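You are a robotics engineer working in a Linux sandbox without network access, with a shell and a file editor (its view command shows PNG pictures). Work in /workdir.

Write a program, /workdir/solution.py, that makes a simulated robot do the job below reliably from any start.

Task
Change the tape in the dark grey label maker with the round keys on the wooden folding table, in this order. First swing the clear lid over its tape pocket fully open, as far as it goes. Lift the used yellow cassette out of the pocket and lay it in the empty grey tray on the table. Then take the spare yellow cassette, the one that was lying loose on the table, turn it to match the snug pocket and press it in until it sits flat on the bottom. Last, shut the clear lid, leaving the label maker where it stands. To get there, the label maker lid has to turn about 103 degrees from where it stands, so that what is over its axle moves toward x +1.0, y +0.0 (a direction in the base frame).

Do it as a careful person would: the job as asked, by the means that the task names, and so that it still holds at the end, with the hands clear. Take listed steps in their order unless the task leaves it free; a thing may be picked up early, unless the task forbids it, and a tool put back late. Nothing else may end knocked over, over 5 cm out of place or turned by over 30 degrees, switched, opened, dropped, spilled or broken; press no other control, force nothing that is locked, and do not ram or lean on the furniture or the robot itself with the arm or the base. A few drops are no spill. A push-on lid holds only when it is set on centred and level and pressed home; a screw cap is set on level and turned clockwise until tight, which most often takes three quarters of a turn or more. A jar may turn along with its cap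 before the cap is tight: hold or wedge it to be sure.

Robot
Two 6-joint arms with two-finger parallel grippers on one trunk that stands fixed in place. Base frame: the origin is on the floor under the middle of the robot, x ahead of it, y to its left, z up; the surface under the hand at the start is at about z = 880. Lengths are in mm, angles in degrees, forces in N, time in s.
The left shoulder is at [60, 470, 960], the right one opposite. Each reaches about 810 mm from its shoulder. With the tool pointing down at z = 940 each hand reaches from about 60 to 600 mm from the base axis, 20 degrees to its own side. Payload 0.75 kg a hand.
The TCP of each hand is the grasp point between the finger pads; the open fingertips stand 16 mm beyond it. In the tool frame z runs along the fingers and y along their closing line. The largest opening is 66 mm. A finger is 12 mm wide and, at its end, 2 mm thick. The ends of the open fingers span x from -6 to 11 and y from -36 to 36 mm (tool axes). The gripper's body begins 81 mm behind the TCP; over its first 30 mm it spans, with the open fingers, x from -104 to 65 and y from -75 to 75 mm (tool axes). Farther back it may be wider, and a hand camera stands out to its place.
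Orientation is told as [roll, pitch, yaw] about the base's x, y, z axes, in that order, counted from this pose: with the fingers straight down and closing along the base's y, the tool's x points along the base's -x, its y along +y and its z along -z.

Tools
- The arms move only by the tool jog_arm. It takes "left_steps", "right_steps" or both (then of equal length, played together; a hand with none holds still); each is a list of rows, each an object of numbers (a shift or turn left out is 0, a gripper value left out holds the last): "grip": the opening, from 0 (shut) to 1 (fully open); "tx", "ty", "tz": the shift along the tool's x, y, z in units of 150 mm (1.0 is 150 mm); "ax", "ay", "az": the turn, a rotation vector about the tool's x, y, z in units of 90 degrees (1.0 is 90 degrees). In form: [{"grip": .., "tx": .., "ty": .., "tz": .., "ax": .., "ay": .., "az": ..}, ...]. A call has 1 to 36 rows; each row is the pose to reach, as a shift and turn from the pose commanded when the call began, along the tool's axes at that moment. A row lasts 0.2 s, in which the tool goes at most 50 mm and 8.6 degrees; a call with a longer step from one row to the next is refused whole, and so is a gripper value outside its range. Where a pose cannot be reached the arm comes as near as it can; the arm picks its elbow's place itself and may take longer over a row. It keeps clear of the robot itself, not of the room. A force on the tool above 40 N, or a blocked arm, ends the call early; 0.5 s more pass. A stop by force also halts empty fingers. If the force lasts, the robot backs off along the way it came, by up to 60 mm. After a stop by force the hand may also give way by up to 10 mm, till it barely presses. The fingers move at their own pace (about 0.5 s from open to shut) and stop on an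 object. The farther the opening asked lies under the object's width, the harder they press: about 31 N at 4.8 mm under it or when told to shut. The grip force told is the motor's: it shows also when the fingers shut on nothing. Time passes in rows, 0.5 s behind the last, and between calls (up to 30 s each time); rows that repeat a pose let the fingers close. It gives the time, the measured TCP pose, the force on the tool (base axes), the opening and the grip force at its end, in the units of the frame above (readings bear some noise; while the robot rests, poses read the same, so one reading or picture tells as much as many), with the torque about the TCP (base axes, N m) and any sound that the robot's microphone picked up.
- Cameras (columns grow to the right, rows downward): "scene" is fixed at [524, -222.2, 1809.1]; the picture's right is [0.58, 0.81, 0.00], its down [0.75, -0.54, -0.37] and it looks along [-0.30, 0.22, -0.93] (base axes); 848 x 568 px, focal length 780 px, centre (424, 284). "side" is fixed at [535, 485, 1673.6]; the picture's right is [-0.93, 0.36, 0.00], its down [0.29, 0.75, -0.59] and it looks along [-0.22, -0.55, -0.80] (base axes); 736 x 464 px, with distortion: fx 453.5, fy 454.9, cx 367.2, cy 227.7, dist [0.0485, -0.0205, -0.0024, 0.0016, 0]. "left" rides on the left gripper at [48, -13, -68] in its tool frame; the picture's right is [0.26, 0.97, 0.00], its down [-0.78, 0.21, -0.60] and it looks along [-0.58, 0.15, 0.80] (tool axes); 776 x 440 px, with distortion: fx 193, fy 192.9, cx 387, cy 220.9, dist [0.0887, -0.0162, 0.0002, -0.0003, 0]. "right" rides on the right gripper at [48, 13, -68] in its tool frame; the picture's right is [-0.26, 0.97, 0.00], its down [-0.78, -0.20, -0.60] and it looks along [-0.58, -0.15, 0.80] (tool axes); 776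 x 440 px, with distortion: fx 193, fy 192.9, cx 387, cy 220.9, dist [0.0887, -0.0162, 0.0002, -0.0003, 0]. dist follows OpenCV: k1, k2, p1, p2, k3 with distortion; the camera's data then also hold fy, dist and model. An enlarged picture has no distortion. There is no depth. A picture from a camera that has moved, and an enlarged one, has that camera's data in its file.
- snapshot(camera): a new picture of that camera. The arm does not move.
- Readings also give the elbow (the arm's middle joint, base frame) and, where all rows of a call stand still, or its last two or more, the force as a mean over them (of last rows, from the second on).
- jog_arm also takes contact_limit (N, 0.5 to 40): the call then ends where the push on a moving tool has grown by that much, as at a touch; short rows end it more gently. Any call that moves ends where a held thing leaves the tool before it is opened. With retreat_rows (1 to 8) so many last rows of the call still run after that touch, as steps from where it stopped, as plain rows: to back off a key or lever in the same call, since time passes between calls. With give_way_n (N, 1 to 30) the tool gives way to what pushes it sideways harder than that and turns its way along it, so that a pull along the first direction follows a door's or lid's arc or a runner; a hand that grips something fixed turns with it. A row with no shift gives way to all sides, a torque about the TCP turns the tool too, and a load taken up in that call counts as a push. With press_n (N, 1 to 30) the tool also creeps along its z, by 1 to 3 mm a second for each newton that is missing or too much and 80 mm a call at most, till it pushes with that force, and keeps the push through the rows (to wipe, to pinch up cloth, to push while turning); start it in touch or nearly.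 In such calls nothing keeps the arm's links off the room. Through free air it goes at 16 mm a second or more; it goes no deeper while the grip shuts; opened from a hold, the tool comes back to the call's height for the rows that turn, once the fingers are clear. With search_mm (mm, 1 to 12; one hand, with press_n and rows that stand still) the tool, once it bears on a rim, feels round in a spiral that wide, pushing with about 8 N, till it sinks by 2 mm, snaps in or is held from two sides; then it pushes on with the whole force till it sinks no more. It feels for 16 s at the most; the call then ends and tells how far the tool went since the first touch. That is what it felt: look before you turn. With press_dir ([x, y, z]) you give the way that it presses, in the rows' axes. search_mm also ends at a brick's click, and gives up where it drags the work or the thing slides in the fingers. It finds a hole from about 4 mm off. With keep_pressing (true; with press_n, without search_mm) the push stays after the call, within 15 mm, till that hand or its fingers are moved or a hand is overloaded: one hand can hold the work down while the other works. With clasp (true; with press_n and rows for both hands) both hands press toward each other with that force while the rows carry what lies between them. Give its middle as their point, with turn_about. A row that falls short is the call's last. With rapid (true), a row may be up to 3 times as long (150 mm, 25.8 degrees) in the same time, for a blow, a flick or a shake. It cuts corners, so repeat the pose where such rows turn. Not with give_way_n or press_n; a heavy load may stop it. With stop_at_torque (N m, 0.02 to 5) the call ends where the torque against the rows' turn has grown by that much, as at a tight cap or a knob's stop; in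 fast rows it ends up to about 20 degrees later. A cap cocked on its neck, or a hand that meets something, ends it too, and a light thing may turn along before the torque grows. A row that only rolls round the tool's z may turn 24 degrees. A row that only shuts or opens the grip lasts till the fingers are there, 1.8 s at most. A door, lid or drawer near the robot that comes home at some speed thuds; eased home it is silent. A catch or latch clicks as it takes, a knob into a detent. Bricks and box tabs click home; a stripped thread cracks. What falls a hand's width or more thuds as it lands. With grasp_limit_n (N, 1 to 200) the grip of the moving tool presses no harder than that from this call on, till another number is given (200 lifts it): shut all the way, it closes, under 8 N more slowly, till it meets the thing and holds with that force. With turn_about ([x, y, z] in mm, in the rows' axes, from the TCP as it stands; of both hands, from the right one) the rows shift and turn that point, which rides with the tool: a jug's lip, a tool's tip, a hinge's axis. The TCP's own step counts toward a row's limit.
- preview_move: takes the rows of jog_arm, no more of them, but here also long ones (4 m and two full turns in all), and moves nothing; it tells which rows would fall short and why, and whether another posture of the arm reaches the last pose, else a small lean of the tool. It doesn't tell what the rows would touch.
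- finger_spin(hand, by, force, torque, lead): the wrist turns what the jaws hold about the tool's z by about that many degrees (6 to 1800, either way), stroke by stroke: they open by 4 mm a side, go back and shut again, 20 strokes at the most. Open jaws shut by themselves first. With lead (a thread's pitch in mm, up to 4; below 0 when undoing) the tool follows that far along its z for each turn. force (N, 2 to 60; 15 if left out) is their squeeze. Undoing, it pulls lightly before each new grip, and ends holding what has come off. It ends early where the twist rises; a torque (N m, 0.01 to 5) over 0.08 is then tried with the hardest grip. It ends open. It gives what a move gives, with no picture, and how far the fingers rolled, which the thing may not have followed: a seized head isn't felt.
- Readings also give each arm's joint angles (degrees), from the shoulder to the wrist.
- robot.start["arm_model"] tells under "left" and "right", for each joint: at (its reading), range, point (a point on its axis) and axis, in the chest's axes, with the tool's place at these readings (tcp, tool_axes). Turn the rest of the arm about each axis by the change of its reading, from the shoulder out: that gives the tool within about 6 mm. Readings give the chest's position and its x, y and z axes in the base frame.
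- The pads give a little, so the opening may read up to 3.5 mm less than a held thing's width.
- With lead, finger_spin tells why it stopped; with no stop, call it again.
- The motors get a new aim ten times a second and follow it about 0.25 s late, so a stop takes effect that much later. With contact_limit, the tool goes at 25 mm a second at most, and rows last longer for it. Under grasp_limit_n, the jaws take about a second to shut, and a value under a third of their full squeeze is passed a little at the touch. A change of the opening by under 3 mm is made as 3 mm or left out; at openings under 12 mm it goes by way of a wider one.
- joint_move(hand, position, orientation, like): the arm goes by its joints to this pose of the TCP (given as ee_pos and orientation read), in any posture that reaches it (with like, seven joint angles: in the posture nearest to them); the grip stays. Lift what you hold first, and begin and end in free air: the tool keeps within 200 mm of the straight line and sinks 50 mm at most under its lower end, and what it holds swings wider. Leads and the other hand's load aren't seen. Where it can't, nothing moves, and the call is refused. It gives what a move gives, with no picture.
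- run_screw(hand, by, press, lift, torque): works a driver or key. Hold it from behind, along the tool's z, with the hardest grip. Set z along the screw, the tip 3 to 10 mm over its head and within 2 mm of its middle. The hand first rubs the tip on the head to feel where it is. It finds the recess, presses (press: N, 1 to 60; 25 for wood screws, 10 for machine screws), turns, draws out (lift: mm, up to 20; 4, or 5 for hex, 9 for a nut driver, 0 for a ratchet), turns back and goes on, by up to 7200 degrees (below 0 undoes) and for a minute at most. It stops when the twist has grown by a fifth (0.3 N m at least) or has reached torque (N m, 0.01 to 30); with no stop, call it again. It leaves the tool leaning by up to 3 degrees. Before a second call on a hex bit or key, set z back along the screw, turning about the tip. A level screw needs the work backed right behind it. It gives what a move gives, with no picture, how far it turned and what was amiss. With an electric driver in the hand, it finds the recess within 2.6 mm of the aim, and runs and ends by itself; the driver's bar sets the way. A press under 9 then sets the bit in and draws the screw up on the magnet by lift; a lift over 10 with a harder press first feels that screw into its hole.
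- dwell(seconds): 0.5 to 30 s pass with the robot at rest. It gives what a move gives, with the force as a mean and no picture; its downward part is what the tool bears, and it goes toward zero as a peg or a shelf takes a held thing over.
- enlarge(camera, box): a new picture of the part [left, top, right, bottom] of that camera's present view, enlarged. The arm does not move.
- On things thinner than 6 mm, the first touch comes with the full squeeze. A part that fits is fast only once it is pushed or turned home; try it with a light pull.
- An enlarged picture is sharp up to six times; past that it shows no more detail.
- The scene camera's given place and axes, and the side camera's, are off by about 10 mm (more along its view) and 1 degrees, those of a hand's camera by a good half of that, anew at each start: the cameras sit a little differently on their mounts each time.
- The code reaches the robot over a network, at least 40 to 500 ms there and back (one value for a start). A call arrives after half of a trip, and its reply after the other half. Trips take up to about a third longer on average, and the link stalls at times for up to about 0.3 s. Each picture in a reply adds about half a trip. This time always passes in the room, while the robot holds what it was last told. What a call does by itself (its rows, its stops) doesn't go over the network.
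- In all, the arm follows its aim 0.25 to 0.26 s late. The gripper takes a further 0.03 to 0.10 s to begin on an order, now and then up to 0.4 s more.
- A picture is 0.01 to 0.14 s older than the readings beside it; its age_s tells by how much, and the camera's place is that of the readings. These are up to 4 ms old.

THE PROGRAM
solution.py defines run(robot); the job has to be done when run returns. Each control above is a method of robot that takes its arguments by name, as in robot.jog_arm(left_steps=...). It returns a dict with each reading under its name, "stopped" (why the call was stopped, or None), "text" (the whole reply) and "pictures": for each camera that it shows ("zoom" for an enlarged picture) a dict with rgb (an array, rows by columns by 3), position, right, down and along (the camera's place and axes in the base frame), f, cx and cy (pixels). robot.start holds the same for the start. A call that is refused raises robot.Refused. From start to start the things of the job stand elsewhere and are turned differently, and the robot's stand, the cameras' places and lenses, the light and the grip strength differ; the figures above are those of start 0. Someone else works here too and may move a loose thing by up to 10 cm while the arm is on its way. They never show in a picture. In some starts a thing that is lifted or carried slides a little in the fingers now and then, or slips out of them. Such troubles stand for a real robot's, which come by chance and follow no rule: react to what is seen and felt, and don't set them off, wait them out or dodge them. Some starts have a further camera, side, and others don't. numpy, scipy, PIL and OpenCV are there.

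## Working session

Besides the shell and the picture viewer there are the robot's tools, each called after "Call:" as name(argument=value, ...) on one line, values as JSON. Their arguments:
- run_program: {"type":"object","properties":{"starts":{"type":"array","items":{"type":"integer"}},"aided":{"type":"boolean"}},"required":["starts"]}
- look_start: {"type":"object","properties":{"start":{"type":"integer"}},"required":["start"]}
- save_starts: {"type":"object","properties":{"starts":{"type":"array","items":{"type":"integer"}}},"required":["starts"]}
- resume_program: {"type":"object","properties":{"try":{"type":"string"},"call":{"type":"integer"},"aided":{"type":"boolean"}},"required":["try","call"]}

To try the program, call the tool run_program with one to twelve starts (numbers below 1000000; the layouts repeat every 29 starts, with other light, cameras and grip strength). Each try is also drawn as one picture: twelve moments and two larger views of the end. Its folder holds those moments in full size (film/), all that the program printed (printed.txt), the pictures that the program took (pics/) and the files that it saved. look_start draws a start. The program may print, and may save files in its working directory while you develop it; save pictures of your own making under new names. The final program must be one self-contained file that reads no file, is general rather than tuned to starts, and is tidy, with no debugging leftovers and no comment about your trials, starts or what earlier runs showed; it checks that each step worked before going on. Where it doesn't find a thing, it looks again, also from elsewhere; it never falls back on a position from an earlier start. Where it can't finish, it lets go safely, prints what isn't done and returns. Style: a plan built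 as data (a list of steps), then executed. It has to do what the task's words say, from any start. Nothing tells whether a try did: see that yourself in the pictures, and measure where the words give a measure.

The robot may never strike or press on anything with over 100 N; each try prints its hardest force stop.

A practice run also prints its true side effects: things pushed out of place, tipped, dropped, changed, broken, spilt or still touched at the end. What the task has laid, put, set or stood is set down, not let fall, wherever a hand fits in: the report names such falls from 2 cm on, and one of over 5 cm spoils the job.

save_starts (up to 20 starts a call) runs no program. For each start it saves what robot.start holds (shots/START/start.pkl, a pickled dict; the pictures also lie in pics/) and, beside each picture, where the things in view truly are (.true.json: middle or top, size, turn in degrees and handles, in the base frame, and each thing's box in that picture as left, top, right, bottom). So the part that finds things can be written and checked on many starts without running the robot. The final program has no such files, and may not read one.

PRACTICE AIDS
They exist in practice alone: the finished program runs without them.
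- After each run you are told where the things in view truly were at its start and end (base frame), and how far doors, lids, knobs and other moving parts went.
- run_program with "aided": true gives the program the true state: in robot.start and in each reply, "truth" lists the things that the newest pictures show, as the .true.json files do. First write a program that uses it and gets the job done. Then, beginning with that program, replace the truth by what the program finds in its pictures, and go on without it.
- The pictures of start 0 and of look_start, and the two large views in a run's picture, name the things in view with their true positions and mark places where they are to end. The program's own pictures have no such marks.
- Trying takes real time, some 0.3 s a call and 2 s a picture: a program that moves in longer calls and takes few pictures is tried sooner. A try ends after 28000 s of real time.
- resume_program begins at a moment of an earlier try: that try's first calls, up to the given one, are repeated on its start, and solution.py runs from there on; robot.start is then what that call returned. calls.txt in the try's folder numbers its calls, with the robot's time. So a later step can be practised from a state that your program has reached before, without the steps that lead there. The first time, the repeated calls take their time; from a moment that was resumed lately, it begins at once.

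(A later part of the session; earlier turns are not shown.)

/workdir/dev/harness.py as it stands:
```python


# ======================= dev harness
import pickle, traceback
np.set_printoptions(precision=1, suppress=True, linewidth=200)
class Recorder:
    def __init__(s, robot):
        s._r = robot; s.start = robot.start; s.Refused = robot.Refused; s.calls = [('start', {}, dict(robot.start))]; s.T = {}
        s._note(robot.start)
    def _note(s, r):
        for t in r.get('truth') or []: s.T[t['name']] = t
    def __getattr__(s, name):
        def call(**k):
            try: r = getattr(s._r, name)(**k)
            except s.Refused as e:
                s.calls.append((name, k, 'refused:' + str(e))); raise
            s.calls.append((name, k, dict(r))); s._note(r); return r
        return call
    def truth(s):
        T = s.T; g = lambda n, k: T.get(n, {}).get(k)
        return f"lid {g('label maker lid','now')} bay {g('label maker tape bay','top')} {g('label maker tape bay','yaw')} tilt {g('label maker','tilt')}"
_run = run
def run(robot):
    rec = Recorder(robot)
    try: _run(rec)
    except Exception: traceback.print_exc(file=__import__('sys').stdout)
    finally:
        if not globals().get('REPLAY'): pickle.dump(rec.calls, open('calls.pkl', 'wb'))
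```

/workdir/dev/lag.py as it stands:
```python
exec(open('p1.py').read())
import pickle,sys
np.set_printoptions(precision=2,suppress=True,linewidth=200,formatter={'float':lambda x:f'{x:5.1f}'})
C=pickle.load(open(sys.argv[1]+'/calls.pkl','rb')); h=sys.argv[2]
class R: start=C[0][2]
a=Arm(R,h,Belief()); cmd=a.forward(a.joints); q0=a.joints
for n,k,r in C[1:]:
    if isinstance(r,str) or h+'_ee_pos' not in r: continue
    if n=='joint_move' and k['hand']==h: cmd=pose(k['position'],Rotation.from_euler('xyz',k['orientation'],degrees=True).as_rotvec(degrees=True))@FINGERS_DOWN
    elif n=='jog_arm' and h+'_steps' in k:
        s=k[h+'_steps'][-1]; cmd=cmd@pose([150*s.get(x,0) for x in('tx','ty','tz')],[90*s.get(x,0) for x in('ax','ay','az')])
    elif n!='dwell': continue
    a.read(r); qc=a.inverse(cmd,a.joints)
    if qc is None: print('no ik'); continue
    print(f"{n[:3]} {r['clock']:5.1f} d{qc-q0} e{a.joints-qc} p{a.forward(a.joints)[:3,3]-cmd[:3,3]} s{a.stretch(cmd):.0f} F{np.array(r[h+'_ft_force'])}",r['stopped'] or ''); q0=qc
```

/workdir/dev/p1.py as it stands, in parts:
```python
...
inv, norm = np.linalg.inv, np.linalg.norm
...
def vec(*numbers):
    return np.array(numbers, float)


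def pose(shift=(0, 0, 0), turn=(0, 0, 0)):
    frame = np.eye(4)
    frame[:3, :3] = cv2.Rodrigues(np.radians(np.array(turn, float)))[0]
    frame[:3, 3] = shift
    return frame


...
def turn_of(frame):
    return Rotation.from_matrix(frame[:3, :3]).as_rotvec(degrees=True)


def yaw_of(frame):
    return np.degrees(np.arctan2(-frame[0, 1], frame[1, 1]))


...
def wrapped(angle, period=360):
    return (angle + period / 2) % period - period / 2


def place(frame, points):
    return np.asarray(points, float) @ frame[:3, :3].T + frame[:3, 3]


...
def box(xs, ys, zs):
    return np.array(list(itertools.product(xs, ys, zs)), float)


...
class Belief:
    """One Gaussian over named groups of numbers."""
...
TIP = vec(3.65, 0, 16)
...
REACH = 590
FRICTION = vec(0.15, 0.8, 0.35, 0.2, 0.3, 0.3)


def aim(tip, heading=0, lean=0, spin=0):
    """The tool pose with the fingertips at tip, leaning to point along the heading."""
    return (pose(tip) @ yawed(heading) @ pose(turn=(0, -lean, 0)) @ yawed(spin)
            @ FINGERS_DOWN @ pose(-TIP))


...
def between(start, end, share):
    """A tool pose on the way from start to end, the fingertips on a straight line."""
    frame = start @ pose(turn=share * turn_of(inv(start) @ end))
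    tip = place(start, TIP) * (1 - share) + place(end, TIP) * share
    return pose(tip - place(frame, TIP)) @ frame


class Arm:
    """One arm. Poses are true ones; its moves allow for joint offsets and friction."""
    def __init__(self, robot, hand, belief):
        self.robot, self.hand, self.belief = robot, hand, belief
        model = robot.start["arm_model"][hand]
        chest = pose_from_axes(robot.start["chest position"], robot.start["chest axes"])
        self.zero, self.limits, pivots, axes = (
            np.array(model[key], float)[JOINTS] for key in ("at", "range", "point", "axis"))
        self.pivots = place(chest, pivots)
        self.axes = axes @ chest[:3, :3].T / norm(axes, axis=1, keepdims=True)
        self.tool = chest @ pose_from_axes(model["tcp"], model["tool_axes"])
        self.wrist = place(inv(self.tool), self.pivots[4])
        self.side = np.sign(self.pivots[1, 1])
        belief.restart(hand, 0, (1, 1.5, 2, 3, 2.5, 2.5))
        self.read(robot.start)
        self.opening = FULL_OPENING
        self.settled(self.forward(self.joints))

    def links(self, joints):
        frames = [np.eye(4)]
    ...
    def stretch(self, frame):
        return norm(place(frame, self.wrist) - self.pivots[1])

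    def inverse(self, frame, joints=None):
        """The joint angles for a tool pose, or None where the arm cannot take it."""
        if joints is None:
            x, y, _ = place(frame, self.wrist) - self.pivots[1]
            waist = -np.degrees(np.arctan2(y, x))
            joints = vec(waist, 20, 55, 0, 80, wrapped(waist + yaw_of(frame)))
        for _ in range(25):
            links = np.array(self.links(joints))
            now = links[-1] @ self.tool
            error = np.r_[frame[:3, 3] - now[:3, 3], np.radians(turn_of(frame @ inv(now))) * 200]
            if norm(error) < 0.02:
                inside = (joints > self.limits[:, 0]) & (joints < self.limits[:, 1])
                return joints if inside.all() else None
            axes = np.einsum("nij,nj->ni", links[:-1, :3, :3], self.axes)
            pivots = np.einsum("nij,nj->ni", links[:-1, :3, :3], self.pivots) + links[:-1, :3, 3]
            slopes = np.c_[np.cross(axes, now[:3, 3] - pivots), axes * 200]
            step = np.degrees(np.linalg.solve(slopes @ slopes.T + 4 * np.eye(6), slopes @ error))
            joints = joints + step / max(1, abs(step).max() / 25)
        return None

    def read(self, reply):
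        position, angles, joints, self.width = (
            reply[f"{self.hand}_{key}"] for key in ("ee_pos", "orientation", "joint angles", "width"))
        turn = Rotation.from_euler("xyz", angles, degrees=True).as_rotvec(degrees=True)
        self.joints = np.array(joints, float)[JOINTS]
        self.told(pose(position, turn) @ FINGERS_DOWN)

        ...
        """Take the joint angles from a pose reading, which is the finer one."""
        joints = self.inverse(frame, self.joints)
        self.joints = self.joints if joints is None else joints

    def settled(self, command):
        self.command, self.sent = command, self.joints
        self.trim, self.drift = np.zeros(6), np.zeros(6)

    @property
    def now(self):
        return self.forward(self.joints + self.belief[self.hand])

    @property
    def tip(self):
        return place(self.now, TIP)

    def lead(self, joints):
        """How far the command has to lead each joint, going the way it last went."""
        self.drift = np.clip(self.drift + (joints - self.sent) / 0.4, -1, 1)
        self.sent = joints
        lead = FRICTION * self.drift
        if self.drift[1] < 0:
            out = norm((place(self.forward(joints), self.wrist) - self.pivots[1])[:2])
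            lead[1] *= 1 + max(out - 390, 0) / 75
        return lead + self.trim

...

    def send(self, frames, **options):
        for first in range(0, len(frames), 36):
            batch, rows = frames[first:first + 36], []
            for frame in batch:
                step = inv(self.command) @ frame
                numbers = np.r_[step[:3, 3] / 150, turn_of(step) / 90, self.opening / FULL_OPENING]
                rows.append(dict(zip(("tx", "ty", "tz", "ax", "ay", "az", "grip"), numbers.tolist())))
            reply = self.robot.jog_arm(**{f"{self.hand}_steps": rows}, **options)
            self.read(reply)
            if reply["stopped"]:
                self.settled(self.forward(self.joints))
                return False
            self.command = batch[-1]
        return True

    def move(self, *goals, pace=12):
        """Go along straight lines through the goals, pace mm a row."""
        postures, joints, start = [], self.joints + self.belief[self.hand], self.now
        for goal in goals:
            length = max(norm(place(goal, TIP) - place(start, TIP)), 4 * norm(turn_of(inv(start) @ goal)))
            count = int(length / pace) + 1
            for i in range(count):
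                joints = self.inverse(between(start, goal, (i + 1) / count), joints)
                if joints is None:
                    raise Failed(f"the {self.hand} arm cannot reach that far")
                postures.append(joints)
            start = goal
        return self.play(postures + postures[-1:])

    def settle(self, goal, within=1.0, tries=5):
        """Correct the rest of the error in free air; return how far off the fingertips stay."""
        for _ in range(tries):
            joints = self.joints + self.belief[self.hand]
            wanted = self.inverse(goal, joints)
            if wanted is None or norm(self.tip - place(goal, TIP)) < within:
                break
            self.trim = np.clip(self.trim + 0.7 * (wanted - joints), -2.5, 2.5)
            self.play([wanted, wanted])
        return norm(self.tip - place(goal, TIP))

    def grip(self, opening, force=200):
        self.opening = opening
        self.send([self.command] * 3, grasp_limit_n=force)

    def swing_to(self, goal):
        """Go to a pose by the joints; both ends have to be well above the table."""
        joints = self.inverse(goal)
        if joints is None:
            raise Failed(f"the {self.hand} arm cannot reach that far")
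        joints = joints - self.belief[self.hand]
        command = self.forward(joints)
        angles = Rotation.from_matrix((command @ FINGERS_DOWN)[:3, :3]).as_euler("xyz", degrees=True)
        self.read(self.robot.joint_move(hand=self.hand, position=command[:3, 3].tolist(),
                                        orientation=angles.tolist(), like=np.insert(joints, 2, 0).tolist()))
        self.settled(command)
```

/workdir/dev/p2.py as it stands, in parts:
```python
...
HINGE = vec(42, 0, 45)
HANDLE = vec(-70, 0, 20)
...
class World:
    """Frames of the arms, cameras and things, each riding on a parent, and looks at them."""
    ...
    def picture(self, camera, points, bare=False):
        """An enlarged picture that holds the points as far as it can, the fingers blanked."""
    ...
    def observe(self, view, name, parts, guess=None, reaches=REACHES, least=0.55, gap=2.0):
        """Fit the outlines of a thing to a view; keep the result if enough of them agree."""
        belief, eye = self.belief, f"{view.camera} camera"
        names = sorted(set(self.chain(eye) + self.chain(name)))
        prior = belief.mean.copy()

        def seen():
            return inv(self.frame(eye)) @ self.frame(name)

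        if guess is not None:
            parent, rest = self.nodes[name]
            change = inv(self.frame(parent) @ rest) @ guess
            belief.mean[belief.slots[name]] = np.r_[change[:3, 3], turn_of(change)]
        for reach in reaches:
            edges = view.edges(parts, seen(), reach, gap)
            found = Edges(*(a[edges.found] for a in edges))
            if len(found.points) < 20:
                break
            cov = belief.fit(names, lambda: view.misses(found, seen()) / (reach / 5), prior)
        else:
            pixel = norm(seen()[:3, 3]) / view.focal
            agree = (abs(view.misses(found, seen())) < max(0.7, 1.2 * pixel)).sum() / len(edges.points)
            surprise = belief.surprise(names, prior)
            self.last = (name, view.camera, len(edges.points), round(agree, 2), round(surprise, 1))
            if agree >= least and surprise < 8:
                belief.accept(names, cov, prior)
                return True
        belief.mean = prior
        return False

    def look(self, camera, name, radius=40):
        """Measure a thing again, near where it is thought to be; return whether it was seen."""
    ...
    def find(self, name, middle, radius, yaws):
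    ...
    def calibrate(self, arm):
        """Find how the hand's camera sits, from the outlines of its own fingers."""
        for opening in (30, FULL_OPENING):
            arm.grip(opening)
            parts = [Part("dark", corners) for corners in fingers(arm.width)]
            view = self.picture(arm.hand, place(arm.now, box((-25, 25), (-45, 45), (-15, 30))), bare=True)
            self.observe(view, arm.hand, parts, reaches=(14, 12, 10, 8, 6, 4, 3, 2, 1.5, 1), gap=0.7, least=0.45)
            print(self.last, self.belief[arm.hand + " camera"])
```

```bash
cd /workdir/dev; python3 lag.py ../runs/008_start0 left | cut -c1-140
```

```text
joi   1.6 d[ 24.1 -33.6  33.4 -14.6  -5.0  22.4] e[ -0.5   1.4  -0.3   0.4   0.2  -0.7] p[  1.3  -3.1  -4.2] s398 F[  3.7 -11.3   8.7] 
joi   6.6 d[-19.0  63.0 -67.1  -9.8  -9.5 -19.0] e[  0.1   0.4   0.6   0.3   0.5  -0.0] p[ -2.3   0.5  -8.5] s584 F[-11.3  17.1  -6.3] 
dwe   8.4 d[  0.0  -0.0   0.0  -0.0  -0.0   0.0] e[  0.1   0.3   0.8   0.1   0.1   0.1] p[ -1.8   0.2  -8.2] s584 F[ -7.6  10.9  -4.0] 
dwe  12.3 d[ -0.0   0.0  -0.0   0.0   0.0  -0.0] e[  0.1   0.4   0.7   0.1   0.1   0.1] p[ -1.5   0.0  -8.4] s584 F[ -5.7   8.4  -1.5] 
jog  13.8 d[ -0.0  -1.6   8.6  -0.4  -6.4   2.9] e[  0.1   2.3  -0.4   0.3   0.5  -0.4] p[  0.0  -2.6 -21.4] s570 F[ 13.8 -21.3   7.2] 
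jog  15.3 d[ -0.0  -0.4   6.5  -0.6  -5.5   2.6] e[  0.1   2.8  -0.3   0.4   0.4  -0.3] p[ -0.6  -1.8 -27.1] s558 F[ 16.7 -23.6   5.3] 
dwe  17.2 d[  0.0   0.0  -0.0  -0.0   0.0  -0.0] e[  0.0   2.7  -0.1   0.4   0.2  -0.3] p[ -0.6  -1.5 -27.0] s558 F[ 14.3 -21.9   3.5] 
dwe  21.0 d[  0.0   0.0  -0.0   0.0   0.0  -0.0] e[  0.0   2.5   0.1   0.3   0.2  -0.3] p[ -0.6  -1.0 -26.3] s558 F[ 12.3 -17.8   2.3] 
jog  22.3 d[ -0.0   0.0   0.4  -0.0  -0.3   0.2] e[  0.0   2.6  -0.0   0.4   0.2  -0.2] p[ -0.5  -1.4 -26.2] s557 F[ 15.4 -21.4   3.6] 
jog  23.5 d[ -0.0   0.0   0.4  -0.1  -0.3   0.2] e[  0.0   2.5  -0.2   0.4   0.3  -0.2] p[ -0.4  -1.4 -24.6] s556 F[ 16.3 -23.0   5.1] 
jog  24.8 d[ -0.0   0.0   0.4  -0.1  -0.3   0.2] e[  0.0   2.5  -0.1   0.3   0.4  -0.2] p[ -0.5  -0.9 -24.7] s556 F[ 16.1 -22.7   5.4] 
jog  26.1 d[  0.0  -0.0  -0.6   0.1   0.5  -0.3] e[ -0.0   2.5   0.4   0.3  -0.1  -0.0] p[ -0.6  -0.6 -27.6] s557 F[  1.4  -2.1  -5.5] 
jog  27.4 d[  0.0  -0.0  -0.6   0.1   0.5  -0.3] e[ -0.0   2.4   0.7   0.3  -0.1   0.1] p[ -1.1   0.3 -28.5] s558 F[ -4.0   8.0  -8.3] 
jog  28.6 d[  0.0   0.0  -0.6   0.1   0.5  -0.3] e[  0.0   2.4   1.0   0.1  -0.2   0.2] p[ -1.2   0.7 -30.0] s559 F[ -3.7   5.5  -8.6] 
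jog  29.9 d[  0.0   0.0  -0.6   0.1   0.5  -0.3] e[ -0.0   2.4   0.7   0.2   0.0   0.0] p[ -0.7   0.2 -27.8] s560 F[ -5.3   7.7  -9.3] 
jog  31.2 d[  0.0   0.0  -0.6   0.1   0.5  -0.3] e[  0.0   2.2   1.1   0.1  -0.2   0.2] p[ -1.0   0.7 -29.2] s562 F[ -4.0   6.6  -8.8] 
jog  32.4 d[  0.0   0.0  -0.6   0.1   0.5  -0.3] e[ -0.0   2.2   0.7   0.1  -0.0  -0.0] p[ -0.5   0.1 -26.5] s563 F[ -6.5   7.8  -8.2] 
jog  33.7 d[  0.0   0.0  -0.6   0.1   0.5  -0.3] e[  0.0   2.1   1.1   0.1  -0.2   0.1] p[ -0.8   0.6 -27.2] s564 F[ -6.3   7.4  -9.5] 
jog  34.9 d[  0.0   0.0  -0.7   0.1   0.6  -0.3] e[ -0.0   2.0   0.9   0.2  -0.2   0.0] p[ -0.3  -0.0 -25.4] s565 F[ -6.9  10.1  -9.7] 
jog  36.2 d[  0.0   0.1  -0.7   0.1   0.6  -0.3] e[ -0.0   1.9   1.1   0.2  -0.2   0.1] p[ -0.7   0.6 -25.8] s567 F[ -6.6   8.0  -9.4] 
jog  37.5 d[  0.0   0.1  -0.7   0.1   0.6  -0.3] e[ -0.0   1.9   0.9   0.1  -0.1   0.1] p[ -0.4   0.2 -24.7] s568 F[ -7.3  10.9  -9.0] 
jog  39.0 d[  0.0   0.7  -5.1   0.3   4.0  -1.8] e[ -0.0   1.0   1.1   0.1  -0.2   0.2] p[ -0.3   0.2 -16.9] s577 F[-12.2  16.6  -9.0] 
dwe  40.9 d[ -0.0   0.0  -0.0   0.0   0.0  -0.0] e[ -0.0   0.9   0.8   0.2  -0.1   0.0] p[ -0.3   0.0 -14.3] s577 F[-12.6  17.2  -9.2] 
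dwe  44.8 d[ -0.0   0.0  -0.0   0.0   0.0  -0.0] e[ -0.0   1.0   0.5   0.2   0.0   0.0] p[  0.0  -0.4 -13.4] s577 F[ -8.2  12.3  -6.1] 
dwe  51.6 d[  0.0   0.0  -0.0   0.0   0.0  -0.0] e[ -0.0   1.0   0.4   0.2  -0.0  -0.0] p[  0.0  -0.7 -13.1] s577 F[ -1.7   4.7  -0.7] 
jog  52.9 d[ -0.0  -0.1   0.8  -0.0  -0.6   0.3] e[ -0.0   1.3  -0.4   0.2   0.5  -0.2] p[  0.4  -1.2 -10.9] s575 F[  8.7 -12.2   8.2] 
jog  54.1 d[ -0.0  -0.1   0.8  -0.0  -0.6   0.3] e[ -0.0   1.5  -0.1   0.3   0.4  -0.2] p[  0.1  -1.2 -14.6] s574 F[ 10.4 -14.1   7.7] 
jog  55.4 d[ -0.0  -0.1   0.8  -0.0  -0.6   0.3] e[ -0.0   1.5  -0.3   0.3   0.3  -0.3] p[  0.5  -1.6 -13.3] s573 F[  9.6 -15.6   7.5] 
jog  56.7 d[ -0.0  -0.1   0.8  -0.1  -0.6   0.3] e[ -0.0   1.6  -0.2   0.4   0.4  -0.3] p[  0.0  -1.3 -15.9] s571 F[ 12.7 -16.2   8.3] 
jog  58.0 d[ -0.0  -0.1   0.7  -0.1  -0.6   0.3] e[ -0.0   1.7   0.0   0.4   0.3  -0.3] p[ -0.1  -1.2 -18.3] s570 F[ 13.2 -19.0   7.3] 
jog  59.2 d[ -0.0  -0.1   0.7  -0.1  -0.6   0.3] e[ -0.0   1.8  -0.3   0.4   0.3  -0.3] p[  0.2  -1.8 -17.6] s569 F[ 10.4 -14.7   5.8] 
jog  60.5 d[ -0.0  -0.1   0.7  -0.1  -0.6   0.3] e[ -0.0   1.9   0.0   0.3   0.3  -0.2] p[  0.1  -1.1 -19.5] s567 F[ 13.1 -19.8   7.6] 
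jog  61.8 d[ -0.0  -0.1   0.7  -0.1  -0.6   0.3] e[ -0.0   2.0  -0.1   0.4   0.3  -0.2] p[ -0.2  -1.4 -19.9] s566 F[ 12.6 -18.7   7.6] 
jog  63.0 d[ -0.0  -0.1   0.7  -0.1  -0.6   0.3] e[ -0.1   1.9  -0.2   0.4   0.4  -0.3] p[  0.2  -1.3 -18.6] s565 F[ 12.1 -19.4   6.5] 
jog  64.4 d[ -0.0  -0.0   0.6  -0.1  -0.5   0.3] e[ -0.0   2.0  -0.5   0.4   0.4  -0.4] p[  0.2  -2.0 -17.6] s564 F[ 11.9 -17.7   7.1] 
jog  65.9 d[ -0.0  -0.1   3.9  -0.5  -3.5   1.7] e[ -0.0   2.1  -0.5   0.4   0.4  -0.4] p[ -0.1  -1.5 -19.0] s556 F[ 12.6 -17.4   5.2] 
jog  67.3 d[  0.1  -0.7   1.2  -0.1  -0.4   0.3] e[ -0.1   2.7  -0.2   0.5   0.3  -0.4] p[  0.3  -0.8 -26.8] s553 F[ 17.4 -23.6   4.4] 
jog  68.6 d[  0.1  -0.7   1.2  -0.1  -0.4   0.3] e[ -0.1   3.1  -0.4   0.4   0.3  -0.4] p[  0.9  -1.1 -28.9] s551 F[ 18.6 -24.8   3.2] 
jog  69.9 d[  0.1  -0.7   1.2  -0.1  -0.4   0.3] e[ -0.2   3.0  -0.3   0.4   0.3  -0.4] p[  1.0  -0.5 -28.5] s548 F[ 16.9 -25.6   2.7] 
jog  71.2 d[  0.1  -0.7   1.1  -0.1  -0.4   0.3] e[ -0.2   3.0  -0.3   0.4   0.4  -0.4] p[  1.4  -0.0 -28.0] s545 F[ 17.0 -23.6   2.1] 
jog  72.5 d[  0.1  -0.7   1.1  -0.1  -0.4   0.3] e[ -0.3   2.9  -0.3   0.5   0.4  -0.5] p[  1.5   0.4 -27.1] s543 F[ 17.3 -24.8   3.3] 
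jog  73.7 d[  0.1  -0.6   1.1  -0.1  -0.4   0.3] e[ -0.2   3.1  -0.7   0.5   0.6  -0.5] p[  1.9  -0.6 -27.3] s540 F[ 17.2 -24.6   1.7] 
jog  75.0 d[  0.1  -0.6   1.1  -0.1  -0.4   0.3] e[ -0.3   3.0  -0.4   0.4   0.3  -0.4] p[  1.9  -0.5 -27.3] s538 F[ 15.9 -23.3   2.3] 
jog  76.3 d[  0.1  -0.6   1.0  -0.1  -0.3   0.2] e[ -0.2   2.9  -0.4   0.4   0.4  -0.4] p[  1.3  -0.6 -26.5] s535 F[ 16.1 -23.3   3.0] 
jog  77.6 d[ -0.1   0.6  -1.0   0.1   0.3  -0.2] e[ -0.1   2.2   0.8   0.4  -0.1  -0.1] p[ -1.0   1.6 -26.2] s538 F[ -3.4   7.5  -8.6] 
jog  78.9 d[ -0.1   0.6  -1.1   0.1   0.4  -0.3] e[ -0.0   1.5   0.8   0.3  -0.1   0.0] p[ -1.5   1.4 -19.6] s540 F[ -7.4  11.4  -7.4] 
jog  80.2 d[ -0.1   0.6  -1.1   0.1   0.4  -0.3] e[ -0.0   0.8   0.9   0.2   0.0  -0.0] p[ -1.9   2.2 -13.8] s543 F[-10.1  16.8  -7.6] 
jog  81.4 d[ -0.1   0.7  -1.1   0.1   0.4  -0.3] e[  0.0   0.4   0.6   0.2   0.1   0.0] p[ -2.1   1.3  -7.9] s545 F[-14.7  21.2  -6.6] 
jog  82.8 d[ -0.1   0.7  -1.1   0.1   0.4  -0.3] e[  0.1   0.2   1.0   0.1  -0.2   0.1] p[ -2.8   1.1  -7.8] s548 F[-13.9  21.0  -5.9] 
jog  84.0 d[ -0.1   0.7  -1.2   0.1   0.4  -0.3] e[  0.0   0.3   0.9   0.2  -0.1  -0.1] p[ -2.0   1.4  -8.6] s551 F[-16.0  22.0  -6.5] 
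jog  85.3 d[ -0.1   0.7  -1.2   0.1   0.4  -0.3] e[  0.0   0.3   0.9   0.2  -0.0  -0.0] p[ -2.3   1.4  -8.3] s553 F[-15.6  21.7  -6.2] 
jog  86.6 d[ -0.1   0.7  -1.2   0.1   0.4  -0.3] e[  0.0   0.3   0.9   0.2  -0.1  -0.1] p[ -1.9   1.2  -8.8] s556 F[-15.9  21.9  -6.6] 
joi  88.7 d[ -9.3 -45.2  49.2   2.2  -7.4  -7.3] e[  0.1   2.0  -0.3   0.1   0.4   0.1] p[  2.0  -3.0 -10.8] s405 F[ 10.4 -12.3   5.8] 
dwe  90.6 d[ -0.0   0.0  -0.0   0.0   0.0  -0.0] e[  0.1   1.7  -0.1   0.1   0.3  -0.0] p[  1.3  -2.2 -10.9] s405 F[  8.8 -11.0   3.7] 
dwe  94.5 d[ -0.0   0.0  -0.0  -0.0  -0.0   0.0] e[  0.1   1.7  -0.0   0.1   0.3   0.1] p[  1.0  -1.8 -11.0] s405 F[  7.2 -10.0   2.4] 
jog  96.0 d[ -0.0   0.8   5.0  -1.2  -5.3   2.7] e[ -0.0   0.8  -0.1   0.5   0.3  -0.5] p[ -0.3  -1.0  -5.4] s385 F[  5.2  -7.4   5.6] 
jog  97.5 d[ -0.0   1.4   4.5  -1.6  -5.3   3.0] e[ -0.0  -0.1   0.0   0.4   0.2  -0.4] p[ -1.1   0.3  -0.1] s366 F[  0.0  -1.8   8.2] 
dwe  99.3 d[  0.0  -0.0  -0.0  -0.0   0.0   0.0] e[ -0.0   0.0   0.1   0.4   0.2  -0.3] p[ -1.2   0.4  -1.2] s366 F[ -0.6  -0.6   7.1] 
dwe 103.2 d[  0.0  -0.0   0.0   0.0  -0.0  -0.0] e[ -0.1   0.0   0.2   0.4   0.1  -0.4] p[ -1.3   1.0  -2.0] s366 F[ -1.7   0.5   4.8] 
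jog 104.5 d[  0.0   0.1   0.3  -0.1  -0.4   0.2] e[ -0.1  -0.0   0.1   0.4   0.2  -0.3] p[ -1.2   0.8  -0.9] s365 F[ -0.1   1.1   6.1] 
jog 105.9 d[ -0.0   0.1   0.3  -0.1  -0.4   0.2] e[ -0.1  -0.1  -0.1   0.5   0.2  -0.4] p[ -0.7   0.1   0.5] s364 F[  0.3  -1.8   7.8] 
jog 107.2 d[ -0.0   0.1   0.3  -0.1  -0.4   0.2] e[ -0.1   0.1  -0.3   0.4   0.3  -0.5] p[ -0.2  -0.4   0.6] s363 F[  1.1  -2.3   8.2] 
jog 108.6 d[  0.0  -0.2  -0.4   0.2   0.5  -0.3] e[ -0.1   0.2   0.3   0.1  -0.0  -0.0] p[ -0.8   0.8  -3.1] s364 F[ -0.8   2.6   1.1] 
jog 109.8 d[ -0.0  -0.2  -0.4   0.2   0.5  -0.3] e[ -0.1   0.4   0.6   0.2  -0.2  -0.2] p[ -1.7   1.7  -6.5] s366 F[ -7.8   7.1  -5.0] 
jog 111.1 d[  0.0  -0.2  -0.4   0.2   0.5  -0.3] e[ -0.1   0.5   0.8   0.1  -0.1   0.1] p[ -2.3   2.3  -8.5] s368 F[ -6.2   8.0  -7.4] 
jog 112.4 d[  0.0  -0.2  -0.4   0.2   0.5  -0.3] e[ -0.1   0.7   0.8   0.2  -0.1   0.0] p[ -2.1   2.2  -9.5] s370 F[ -5.4   6.2  -7.3] 
jog 113.7 d[  0.0  -0.2  -0.4   0.2   0.5  -0.3] e[ -0.1   0.9   0.7   0.2  -0.1  -0.1] p[ -1.6   1.4 -10.0] s372 F[ -5.3   6.3  -7.8] 
jog 115.0 d[  0.0  -0.1  -0.4   0.2   0.5  -0.3] e[ -0.1   1.0   0.7   0.1   0.1   0.1] p[ -1.7   1.9 -10.7] s373 F[ -3.8   6.3  -8.6] 
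jog 116.3 d[  0.0  -0.1  -0.4   0.2   0.5  -0.3] e[ -0.0   1.1   0.8   0.1   0.0   0.2] p[ -1.7   1.6 -12.1] s375 F[ -3.3   3.9  -9.0] 
jog 117.6 d[  0.0  -0.1  -0.5   0.2   0.5  -0.3] e[ -0.1   1.2   0.7   0.1   0.0   0.0] p[ -1.5   1.5 -12.6] s377 F[ -2.4   3.7  -9.0] 
jog 118.8 d[  0.0  -0.1  -0.5   0.2   0.5  -0.3] e[ -0.0   1.4   1.0   0.0  -0.2   0.1] p[ -1.8   1.6 -14.9] s379 F[ -1.7   1.3 -10.2] 
jog 120.2 d[  0.0  -0.1  -0.5   0.2   0.5  -0.3] e[ -0.0   1.5   1.0   0.0  -0.1   0.2] p[ -1.6   1.7 -15.5] s381 F[ -1.0   1.8  -9.0] 
jog 121.6 d[  0.0  -0.7  -3.2   0.9   3.5  -1.8] e[ -0.1   1.9   1.1   0.2  -0.4   0.0] p[ -0.7   0.4 -18.7] s394 F[  0.3  -0.5  -9.9] 
dwe 123.5 d[ -0.0  -0.0  -0.0   0.0   0.0  -0.0] e[ -0.1   1.8   1.0   0.1  -0.2   0.1] p[ -0.5   0.5 -17.7] s394 F[  1.6  -0.8 -10.7] 
dwe 127.3 d[ -0.0  -0.0  -0.0   0.0   0.0  -0.0] e[ -0.0   1.7   0.8   0.0  -0.2   0.1] p[ -0.3   0.1 -15.9] s394 F[  3.1  -1.9  -7.9] 
dwe 134.2 d[  0.0  -0.0  -0.0   0.0   0.0  -0.0] e[ -0.0   1.6   0.6   0.1  -0.2   0.1] p[  0.2  -0.5 -13.9] s394 F[  3.8  -3.1  -4.3] 
jog 135.5 d[ -0.0   0.1   0.5  -0.1  -0.5   0.3] e[ -0.0   1.5   0.1   0.2   0.2  -0.2] p[  0.4  -0.9 -10.6] s392 F[  7.3  -7.7   3.7] 
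jog 136.8 d[ -0.0   0.1   0.5  -0.1  -0.5   0.3] e[ -0.0   1.4  -0.3   0.3   0.4  -0.1] p[  0.9  -1.8  -7.6] s390 F[  7.5  -7.6   5.9] 
jog 138.1 d[ -0.0   0.1   0.5  -0.1  -0.5   0.3] e[ -0.0   1.2  -0.2   0.4   0.3  -0.3] p[  0.4  -1.5  -7.5] s388 F[  7.6  -9.2   5.3] 
jog 139.4 d[ -0.0   0.1   0.5  -0.1  -0.5   0.3] e[ -0.1   1.1  -0.1   0.5   0.2  -0.6] p[  0.1  -0.7  -7.2] s386 F[  8.0  -9.8   5.5] 
jog 140.7 d[ -0.0   0.1   0.5  -0.1  -0.5   0.3] e[ -0.2   1.0  -0.2   0.4   0.4  -0.5] p[  0.3  -0.3  -6.0] s384 F[  6.4  -7.6   5.3] 
jog 142.0 d[ -0.0   0.1   0.5  -0.1  -0.5   0.3] e[ -0.1   0.9  -0.4   0.4   0.5  -0.4] p[  0.5  -0.6  -4.2] s382 F[  7.0  -5.9   5.3] 
jog 143.2 d[ -0.0   0.1   0.5  -0.2  -0.5   0.3] e[ -0.1   0.7  -0.2   0.4   0.3  -0.3] p[  0.2  -0.5  -4.1] s380 F[  4.9  -5.3   7.1] 
jog 144.6 d[  0.0   0.1   0.5  -0.2  -0.5   0.3] e[ -0.1   0.6  -0.2   0.3   0.5  -0.2] p[ -0.1   0.1  -3.0] s378 F[  5.3  -5.3   6.9] 
jog 145.8 d[ -0.0   0.1   0.5  -0.2  -0.5   0.3] e[ -0.1   0.5  -0.3   0.4   0.3  -0.3] p[  0.3  -0.3  -2.2] s377 F[  4.1  -4.0   6.6] 
jog 147.2 d[  0.0   0.1   0.5  -0.2  -0.5   0.3] e[ -0.1   0.3  -0.4   0.4   0.4  -0.3] p[  0.3  -0.7  -0.3] s375 F[  2.6  -2.0   7.7] 
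jog 148.7 d[ -0.0   1.1   2.9  -1.2  -3.6   2.1] e[ -0.1   0.0  -0.4   0.4   0.5  -0.4] p[ -0.1  -0.1   1.5] s363 F[  1.4  -1.0   8.2] 
jog 150.0 d[  0.0  -0.5   0.5  -0.0  -0.0   0.0] e[ -0.1   0.6  -0.5   0.3   0.4  -0.2] p[  0.8  -0.9  -1.4] s360 F[  3.0  -3.9   6.9] 
jog 151.2 d[  0.0  -0.5   0.5  -0.0  -0.0   0.0] e[ -0.1   1.1  -0.2   0.3   0.2  -0.3] p[  0.6  -0.8  -5.8] s358 F[  5.3  -6.4   4.6] 
jog 152.5 d[  0.0  -0.5   0.5  -0.0   0.0   0.0] e[ -0.1   1.6  -0.2   0.3   0.2  -0.2] p[  0.5  -0.7  -9.3] s356 F[  9.9 -10.5   3.4] 
jog 153.8 d[  0.0  -0.5   0.5  -0.0   0.0   0.0] e[ -0.1   1.8  -0.3   0.3   0.3  -0.2] p[  1.1  -1.1  -9.8] s354 F[ 11.7 -10.6   1.3] 
jog 155.1 d[  0.0  -0.5   0.5   0.0   0.0   0.0] e[ -0.0   1.7  -0.2   0.3   0.1  -0.1] p[  0.8  -1.2  -9.6] s351 F[ 11.3 -12.4   1.9] 
jog 156.4 d[  0.0  -0.5   0.5   0.0   0.0  -0.0] e[ -0.1   1.8  -0.2   0.3   0.2  -0.1] p[  0.9  -1.1 -10.2] s349 F[ 11.6 -11.4   1.7] 
jog 157.8 d[  0.0  -0.5   0.5   0.0   0.0  -0.0] e[ -0.1   1.8  -0.2   0.3   0.1  -0.3] p[  0.9  -1.0 -10.1] s347 F[ 10.0 -12.2   1.2] 
jog 159.0 d[  0.0  -0.5   0.5   0.0   0.0  -0.0] e[ -0.1   1.8  -0.3   0.3   0.1  -0.2] p[  1.5  -1.4  -9.2] s345 F[ 11.0 -11.4   1.9] 
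jog 160.3 d[ -0.0   0.5  -0.5  -0.0  -0.0   0.0] e[ -0.1   1.2   0.2   0.3   0.1  -0.2] p[ -0.7   0.7  -9.3] s347 F[  2.3  -2.7  -4.3] 
jog 161.6 d[ -0.0   0.5  -0.5  -0.0  -0.0   0.0] e[ -0.1   0.6   0.6   0.3   0.2  -0.3] p[ -2.3   2.4  -8.1] s349 F[ -7.0   6.1  -6.6] 
jog 162.9 d[ -0.0   0.5  -0.5  -0.0  -0.0   0.0] e[ -0.1   0.1   0.8   0.3   0.2  -0.2] p[ -2.8   3.3  -6.0] s351 F[ -8.4   8.3  -5.8] 
jog 164.2 d[ -0.0   0.5  -0.5  -0.0  -0.0  -0.0] e[ -0.1   0.1   0.8   0.2   0.2  -0.1] p[ -3.2   3.1  -6.1] s354 F[ -9.8  10.4  -3.5] 
jog 165.4 d[ -0.0   0.5  -0.5   0.0  -0.0  -0.0] e[ -0.1   0.1   0.7   0.3   0.2  -0.2] p[ -2.9   2.8  -5.0] s356 F[ -9.2   9.4  -4.8] 
jog 166.7 d[ -0.0   0.5  -0.5   0.0  -0.0  -0.0] e[ -0.1   0.0   0.7   0.3   0.1  -0.3] p[ -2.8   2.6  -4.9] s358 F[ -9.9   9.1  -4.0] 
jog 168.0 d[ -0.0   0.5  -0.5   0.0   0.0  -0.0] e[ -0.0  -0.1   0.9   0.2   0.2  -0.1] p[ -3.7   3.4  -5.4] s360 F[ -9.3  10.1  -5.1] 
jog 169.3 d[ -0.0   0.5  -0.5   0.0   0.0  -0.0] e[ -0.1  -0.1   0.9   0.2   0.2  -0.2] p[ -3.4   3.3  -5.3] s363 F[-10.2   9.9  -4.4] 
```

```bash
cd /workdir/dev
python3 - <<'E'
s=open('p1.py').read()
s=s.replace('''FRICTION = vec(0.15, 0.8, 0.35, 0.2, 0.3, 0.3)
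''','''# How far each joint rests from its command after turning backward and forward.
SLACK = np.array([(0.15, 1.9, 0.85, 0.15, 0.35, 0.25), (-0.15, 0.2, -0.3, -0.15, -0.15, -0.25)])
''')
a=s.index('    def settled(self, command):'); b=s.index('    @property\n    def now')
s=s[:a]+s[b:]
s=s.replace('''        self.settled(self.forward(self.joints))

    def links''','''        self.command = self.forward(self.joints)
        self.slack, self.drift = SLACK.copy(), np.zeros(6)

    def links''')
a=s.index('    def lead(self, joints):'); b=s.index('    def send(self')
s=s[:a]+'''    def lag(self, joints):
        """How far the joints will rest from their command, going the way they drift."""
        backward, forward = self.slack.copy()
        backward[1] += (norm((place(self.forward(joints), self.wrist) - self.pivots[1])[:2]) - 350) / 160
        return forward + (backward - forward) * (1 - self.drift) / 2

    def play(self, postures, free=True):
        """Go through true joint angles, one a row. In free air the miss refines the slack."""
        frames, last, before = [], self.command, self.joints
        for joints in np.array(postures) - self.belief[self.hand]:
            self.drift = np.clip(self.drift + (joints - before) / 0.08, -1, 1)
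            frame = self.forward(joints - self.lag(joints))
            change = inv(last) @ frame
            count = int(max(norm(change[:3, 3]) / 45, norm(turn_of(change)) / 8)) + 1
            frames += [between(last, frame, (i + 1) / count) for i in range(count)]
            last, before = frame, joints
        done = self.send(frames + frames[-1:])
        if done and free:
            learnt = self.slack + 0.6 * np.outer((-1, 1), self.drift).clip(0) * (self.joints - before)
            self.slack = np.clip(learnt, SLACK - 1.2, SLACK + 1.2)
        return done

'''+s[b:]
s=s.replace('''                self.settled(self.forward(self.joints))
                return False''','''                self.command = self.forward(self.joints - self.lag(self.joints))
                return False''')
s=s.replace("def move(self, *goals, pace=12):","def move(self, *goals, pace=12, free=True):").replace("return self.play(postures + postures[-1:])","return self.play(postures, free)")
a=s.index('    def settle(self, goal'); b=s.index('    def grip(self')
s=s[:a]+'''    def settle(self, goal, within=1.2, tries=5):
        """Work off the rest of the error in free air; return how far off the fingertips stay."""
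        for _ in range(tries):
            if norm(self.tip - place(goal, TIP)) > within:
                self.move(goal)
        return norm(self.tip - place(goal, TIP))

'''+s[b:]
s=s.replace("        self.settled(command)\n","        self.command = command\n")
open('p1.py','w').write(s)
E
cat > clr.py <<'E'
exec(open('p1.py').read()+open('p2.py').read())
import pickle
from scipy.spatial import cKDTree
np.set_printoptions(precision=0,suppress=True,linewidth=200)
class R: start=pickle.load(open('../shots/0/start.pkl','rb'))
B=Belief(); arms={h:Arm(R,h,B) for h in('left','right')}
def fill(xs,ys,zs): return box(*[np.linspace(a,b,int(abs(b-a)/6)+2) for a,b in(xs,ys,zs)])
def cloud(side,w=0):
    F=[fill((-1.3-.356*d,8.6+.2*d),(s*(w/2+.1*d),s*(w/2+1.65+.445*d)),(16-d,16-d)) for d in np.arange(0,70,5) for s in(-1,1)]
    return np.vstack(F+[fill((-25,25),(-75,75),(-81,-111)),fill((-35,35),(-35,35),(-81,-200)),fill((39,65),(-13*side-10,-13*side+10),(-62,-111)),fill((-104,-55),(-21,21),(-81,-125)),fill((-55,0),(-15,15),(-100,-130))])
def bar(angle,turn,lean,spin,s=1): return pose(place(pose(HINGE,(0,angle,0)),HANDLE),(0,turn,0))@aim((0,0,0),-90*s,lean,spin)@pose((0,0,7))
if __name__=='__main__':
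  for spin,lean,turn in((180,45,-10),(180,45,0),(0,50,0),(0,55,-10)):
    L=place(bar(0,turn,lean,spin),cloud(1,30)); print('lid hand',spin,lean,turn,'lowest behind',L[L[:,1]>60][:,2].min().round())
    for hs in(0,90,-90):
        print('  holder spin',hs,[(hl,hh,int(cKDTree(L).query(place(aim((-62,-20,40),hh,hl,hs),cloud(-1)[2000:]))[0].min())) for hl in(35,45) for hh in(45,60)])
  for bay in((460,100),(460,50),(510,50),(510,0),(460,0),(510,100)):
    M=pose((*bay,880)); l,r=arms['left'],arms['right']
    print(bay,[int(l.stretch(M@bar(a,t,45,180))) for a,t in((0,-10),(30,-10),(50,-10),(50,-20))],[int(r.stretch(M@aim((-62,-20,40),55,k))) for k in(25,30,35,40)],l.inverse(M@bar(0,-10,45,180)),r.inverse(M@aim((-62,-20,40),55,35,90)))
E
python3 clr.py
```

```text
lid hand 180 45 -10 lowest behind 49.0
  holder spin 0 [(35, 45, 13), (35, 60, 15), (45, 45, 36), (45, 60, 37)]
  holder spin 90 [(35, 45, 28), (35, 60, 28), (45, 45, 49), (45, 60, 49)]
  holder spin -90 [(35, 45, 28), (35, 60, 28), (45, 45, 49), (45, 60, 49)]
lid hand 180 45 0 lowest behind 53.0
  holder spin 0 [(35, 45, 23), (35, 60, 21), (45, 45, 45), (45, 60, 43)]
  holder spin 90 [(35, 45, 39), (35, 60, 36), (45, 45, 60), (45, 60, 57)]
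  holder spin -90 [(35, 45, 39), (35, 60, 36), (45, 45, 60), (45, 60, 57)]
lid hand 0 50 0 lowest behind 64.0
  holder spin 0 [(35, 45, 4), (35, 60, 6), (45, 45, 23), (45, 60, 25)]
  holder spin 90 [(35, 45, 38), (35, 60, 39), (45, 45, 55), (45, 60, 57)]
  holder spin -90 [(35, 45, 36), (35, 60, 39), (45, 45, 55), (45, 60, 57)]
lid hand 0 55 -10 lowest behind 52.0
  holder spin 0 [(35, 45, 3), (35, 60, 4), (45, 45, 17), (45, 60, 20)]
  holder spin 90 [(35, 45, 37), (35, 60, 39), (45, 45, 53), (45, 60, 56)]
  holder spin -90 [(35, 45, 29), (35, 60, 34), (45, 45, 47), (45, 60, 52)]
(460, 100) [429, 456, 477, 455] [579, 561, 543, 525] [ 32.  17. 101.  54.  41.  82.] None
(460, 50) [457, 482, 502, 482] [539, 520, 502, 484] [38. 22. 93. 50. 39. 91.] None
(510, 50) [496, 521, 542, 520] [567, 549, 530, 513] [34. 29. 81. 47. 45. 93.] None
(510, 0) [525, 548, 568, 548] [530, 512, 494, 476] [ 39.  35.  71.  42.  45. 101.] None
(460, 0) [488, 511, 531, 511] [500, 481, 463, 445] [ 43.  28.  84.  45.  38. 100.] None
(510, 100) [471, 497, 519, 496] [606, 587, 569, 552] [29. 25. 89. 51. 46. 85.] None
```

```bash
cd /workdir/dev; python3 - <<'E'
s=open('p1.py').read()
s=s.replace('''            waist = -np.degrees(np.arctan2(y, x))
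            joints = vec(waist, 20, 55, 0, 80, wrapped(waist + yaw_of(frame)))''','''            waist = -self.side * np.degrees(np.arctan2(y, x))
            joints = vec(waist, 20, 55, 0, 80, wrapped(waist + self.side * yaw_of(frame)))''')
s=s.replace('''    def grip(self, opening''','''    def press(self, force, rows=10, **options):
        """Push straight down with that force, from a touch or just short of it."""
        down = -self.command[2, :3]
        self.send([self.command] * rows, press_n=force, press_dir=down.tolist(), **options)

    def grip(self, opening''')
s=s.replace("            self.read(reply)\n            if reply","            self.read(reply)\n            self.reply = reply\n            if reply")
open('p1.py','w').write(s)
E
cat > x3.py <<'E'


def park(arm): arm.swing_to(aim((170, arm.side * 270, 1090), lean=15))
def shot(w, cam='scene'):
    w.picture(cam, place(w.frame('maker'), box((-170, 130), (-140, 200), (0, 150))))
def rel(w, a):
    return place(inv(w.frame('maker')), a.tip)
def run(robot):
    w = World(robot)
    def say(tag, a):
        r = a.reply; extra = {k: v for k, v in r.items() if not k.startswith(('left', 'right', 'chest')) and k not in ('text', 'truth', 'pictures', 'clock') and v}
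        print(tag, rel(w, a), 'F', r[a.hand + '_ft_force'], a.width, robot.truth(), extra or '')
    for a in w.arms.values(): park(a)
    for a in w.arms.values(): w.calibrate(a)
    w.find('maker', vec(450, 30, 880), 250, np.arange(-60, 61, 6))
    M = lambda: w.frame('maker')
    a, b = sorted(w.arms.values(), key=lambda a: -a.side * (M()[1, 3] + 25)); s = a.side
    def bar(angle, up=0):
        p = place(pose(HINGE, (0, angle, 0)), HANDLE)
        return M() @ pose(p + (0, 0, up), (0, -8, 0)) @ aim((0, 0, 0), -90 * s, 45, 180) @ pose((0, 0, 7))
    hold = lambda up: M() @ aim((-63, -20 * s, 40.5 + up), 55 * s, 40, -90 * s)
    b.grip(0, 20); b.swing_to(hold(90)); print(w.look(b.hand, 'maker'), w.last)
    b.move(hold(25)); print(w.look(b.hand, 'maker'), w.last)
    b.move(hold(5), pace=6); print('err', b.tip - place(hold(5), TIP), b.settle(hold(5), 2))
    b.press(20, keep_pressing=True); say('pressed', b); print(b.reply['text'][:200])
    a.grip(32); a.swing_to(bar(0, 70) @ pose((0, 0, -50))); print(w.look(a.hand, 'maker'), w.last)
    a.move(bar(0) @ pose((0, 0, -35))); print(w.look(a.hand, 'maker'), w.last)
    a.move(bar(0), pace=6); print('err', a.tip - place(bar(0), TIP), a.settle(bar(0)))
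    a.grip(0, 25); say('gripped', a); shot(w)
    prev = 0
    for angle in (5, 10, 15, 20, 30, 40, 50, 60):
        a.move(*[bar(t) for t in np.linspace(prev, angle, 3)[1:]], pace=5, free=False); prev = angle
        say(f'{angle} e{a.tip - place(bar(angle), TIP)}', a)
    a.grip(18); a.move(a.now @ pose((0, 0, -30))); say('out', a)
    def peg(angle, off, y=50, radius=75, lean=45):
        p = place(pose(HINGE, (0, angle, 0)), (-radius, y * s, off))
        return M() @ pose(p, (0, -8, 0)) @ aim((0, 0, 0), -85 * s, lean, 180)
    a.move(pose((0, 75 * s, 5)) @ a.now); a.grip(0, 20); shot(w, a.hand)
    a.move(peg(60, -25, 95), peg(60, -25)); say('under', a); shot(w)
    for angle in (80, 95, 105, 110):
        a.move(peg(angle, -5), pace=6, free=False); say(f'peg {angle}', a)
    shot(w)
    a.move(peg(105, -25), peg(105, -25, 100)); say('clear', a); shot(w, a.hand)
    b.read(robot.dwell(seconds=0.5)); b.command = b.forward(b.joints); b.move(hold(60), free=False); say('unheld', b); park(b); park(a); shot(w); shot(w, 'side')
    print(w.look('scene', 'maker'), w.last)
    a.swing_to(peg(105, 20, 110, 130)); print(w.look(a.hand, 'maker'), w.last)
    a.move(peg(105, 25, 100), peg(105, 25)); say('behind', a); shot(w)
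    for angle in (100, 80, 60, 40, 20, 10, 3):
        a.move(peg(angle, 5, lean=45 if angle > 30 else 35), pace=6, free=False); say(f'close {angle}', a)
    shot(w, a.hand)
    a.press(12); say('press', a); print(a.reply['text'][:200])
    a.press(22); say('press', a)
    a.command = a.forward(a.joints); a.move(peg(0, 40, lean=35), free=False); shot(w, a.hand); park(a); shot(w); shot(w, 'side'); print(robot.truth())
E
sed -i 's/            print(self.last, self.belief\[arm.hand + " camera"\])//' p2.py; sed -i 's/round(agree, 2), round(surprise, 1))/round(float(agree), 2), round(float(surprise), 1))/' p2.py
cat p1.py p2.py x3.py harness.py > ../solution.py
```

```text
(no output)
```

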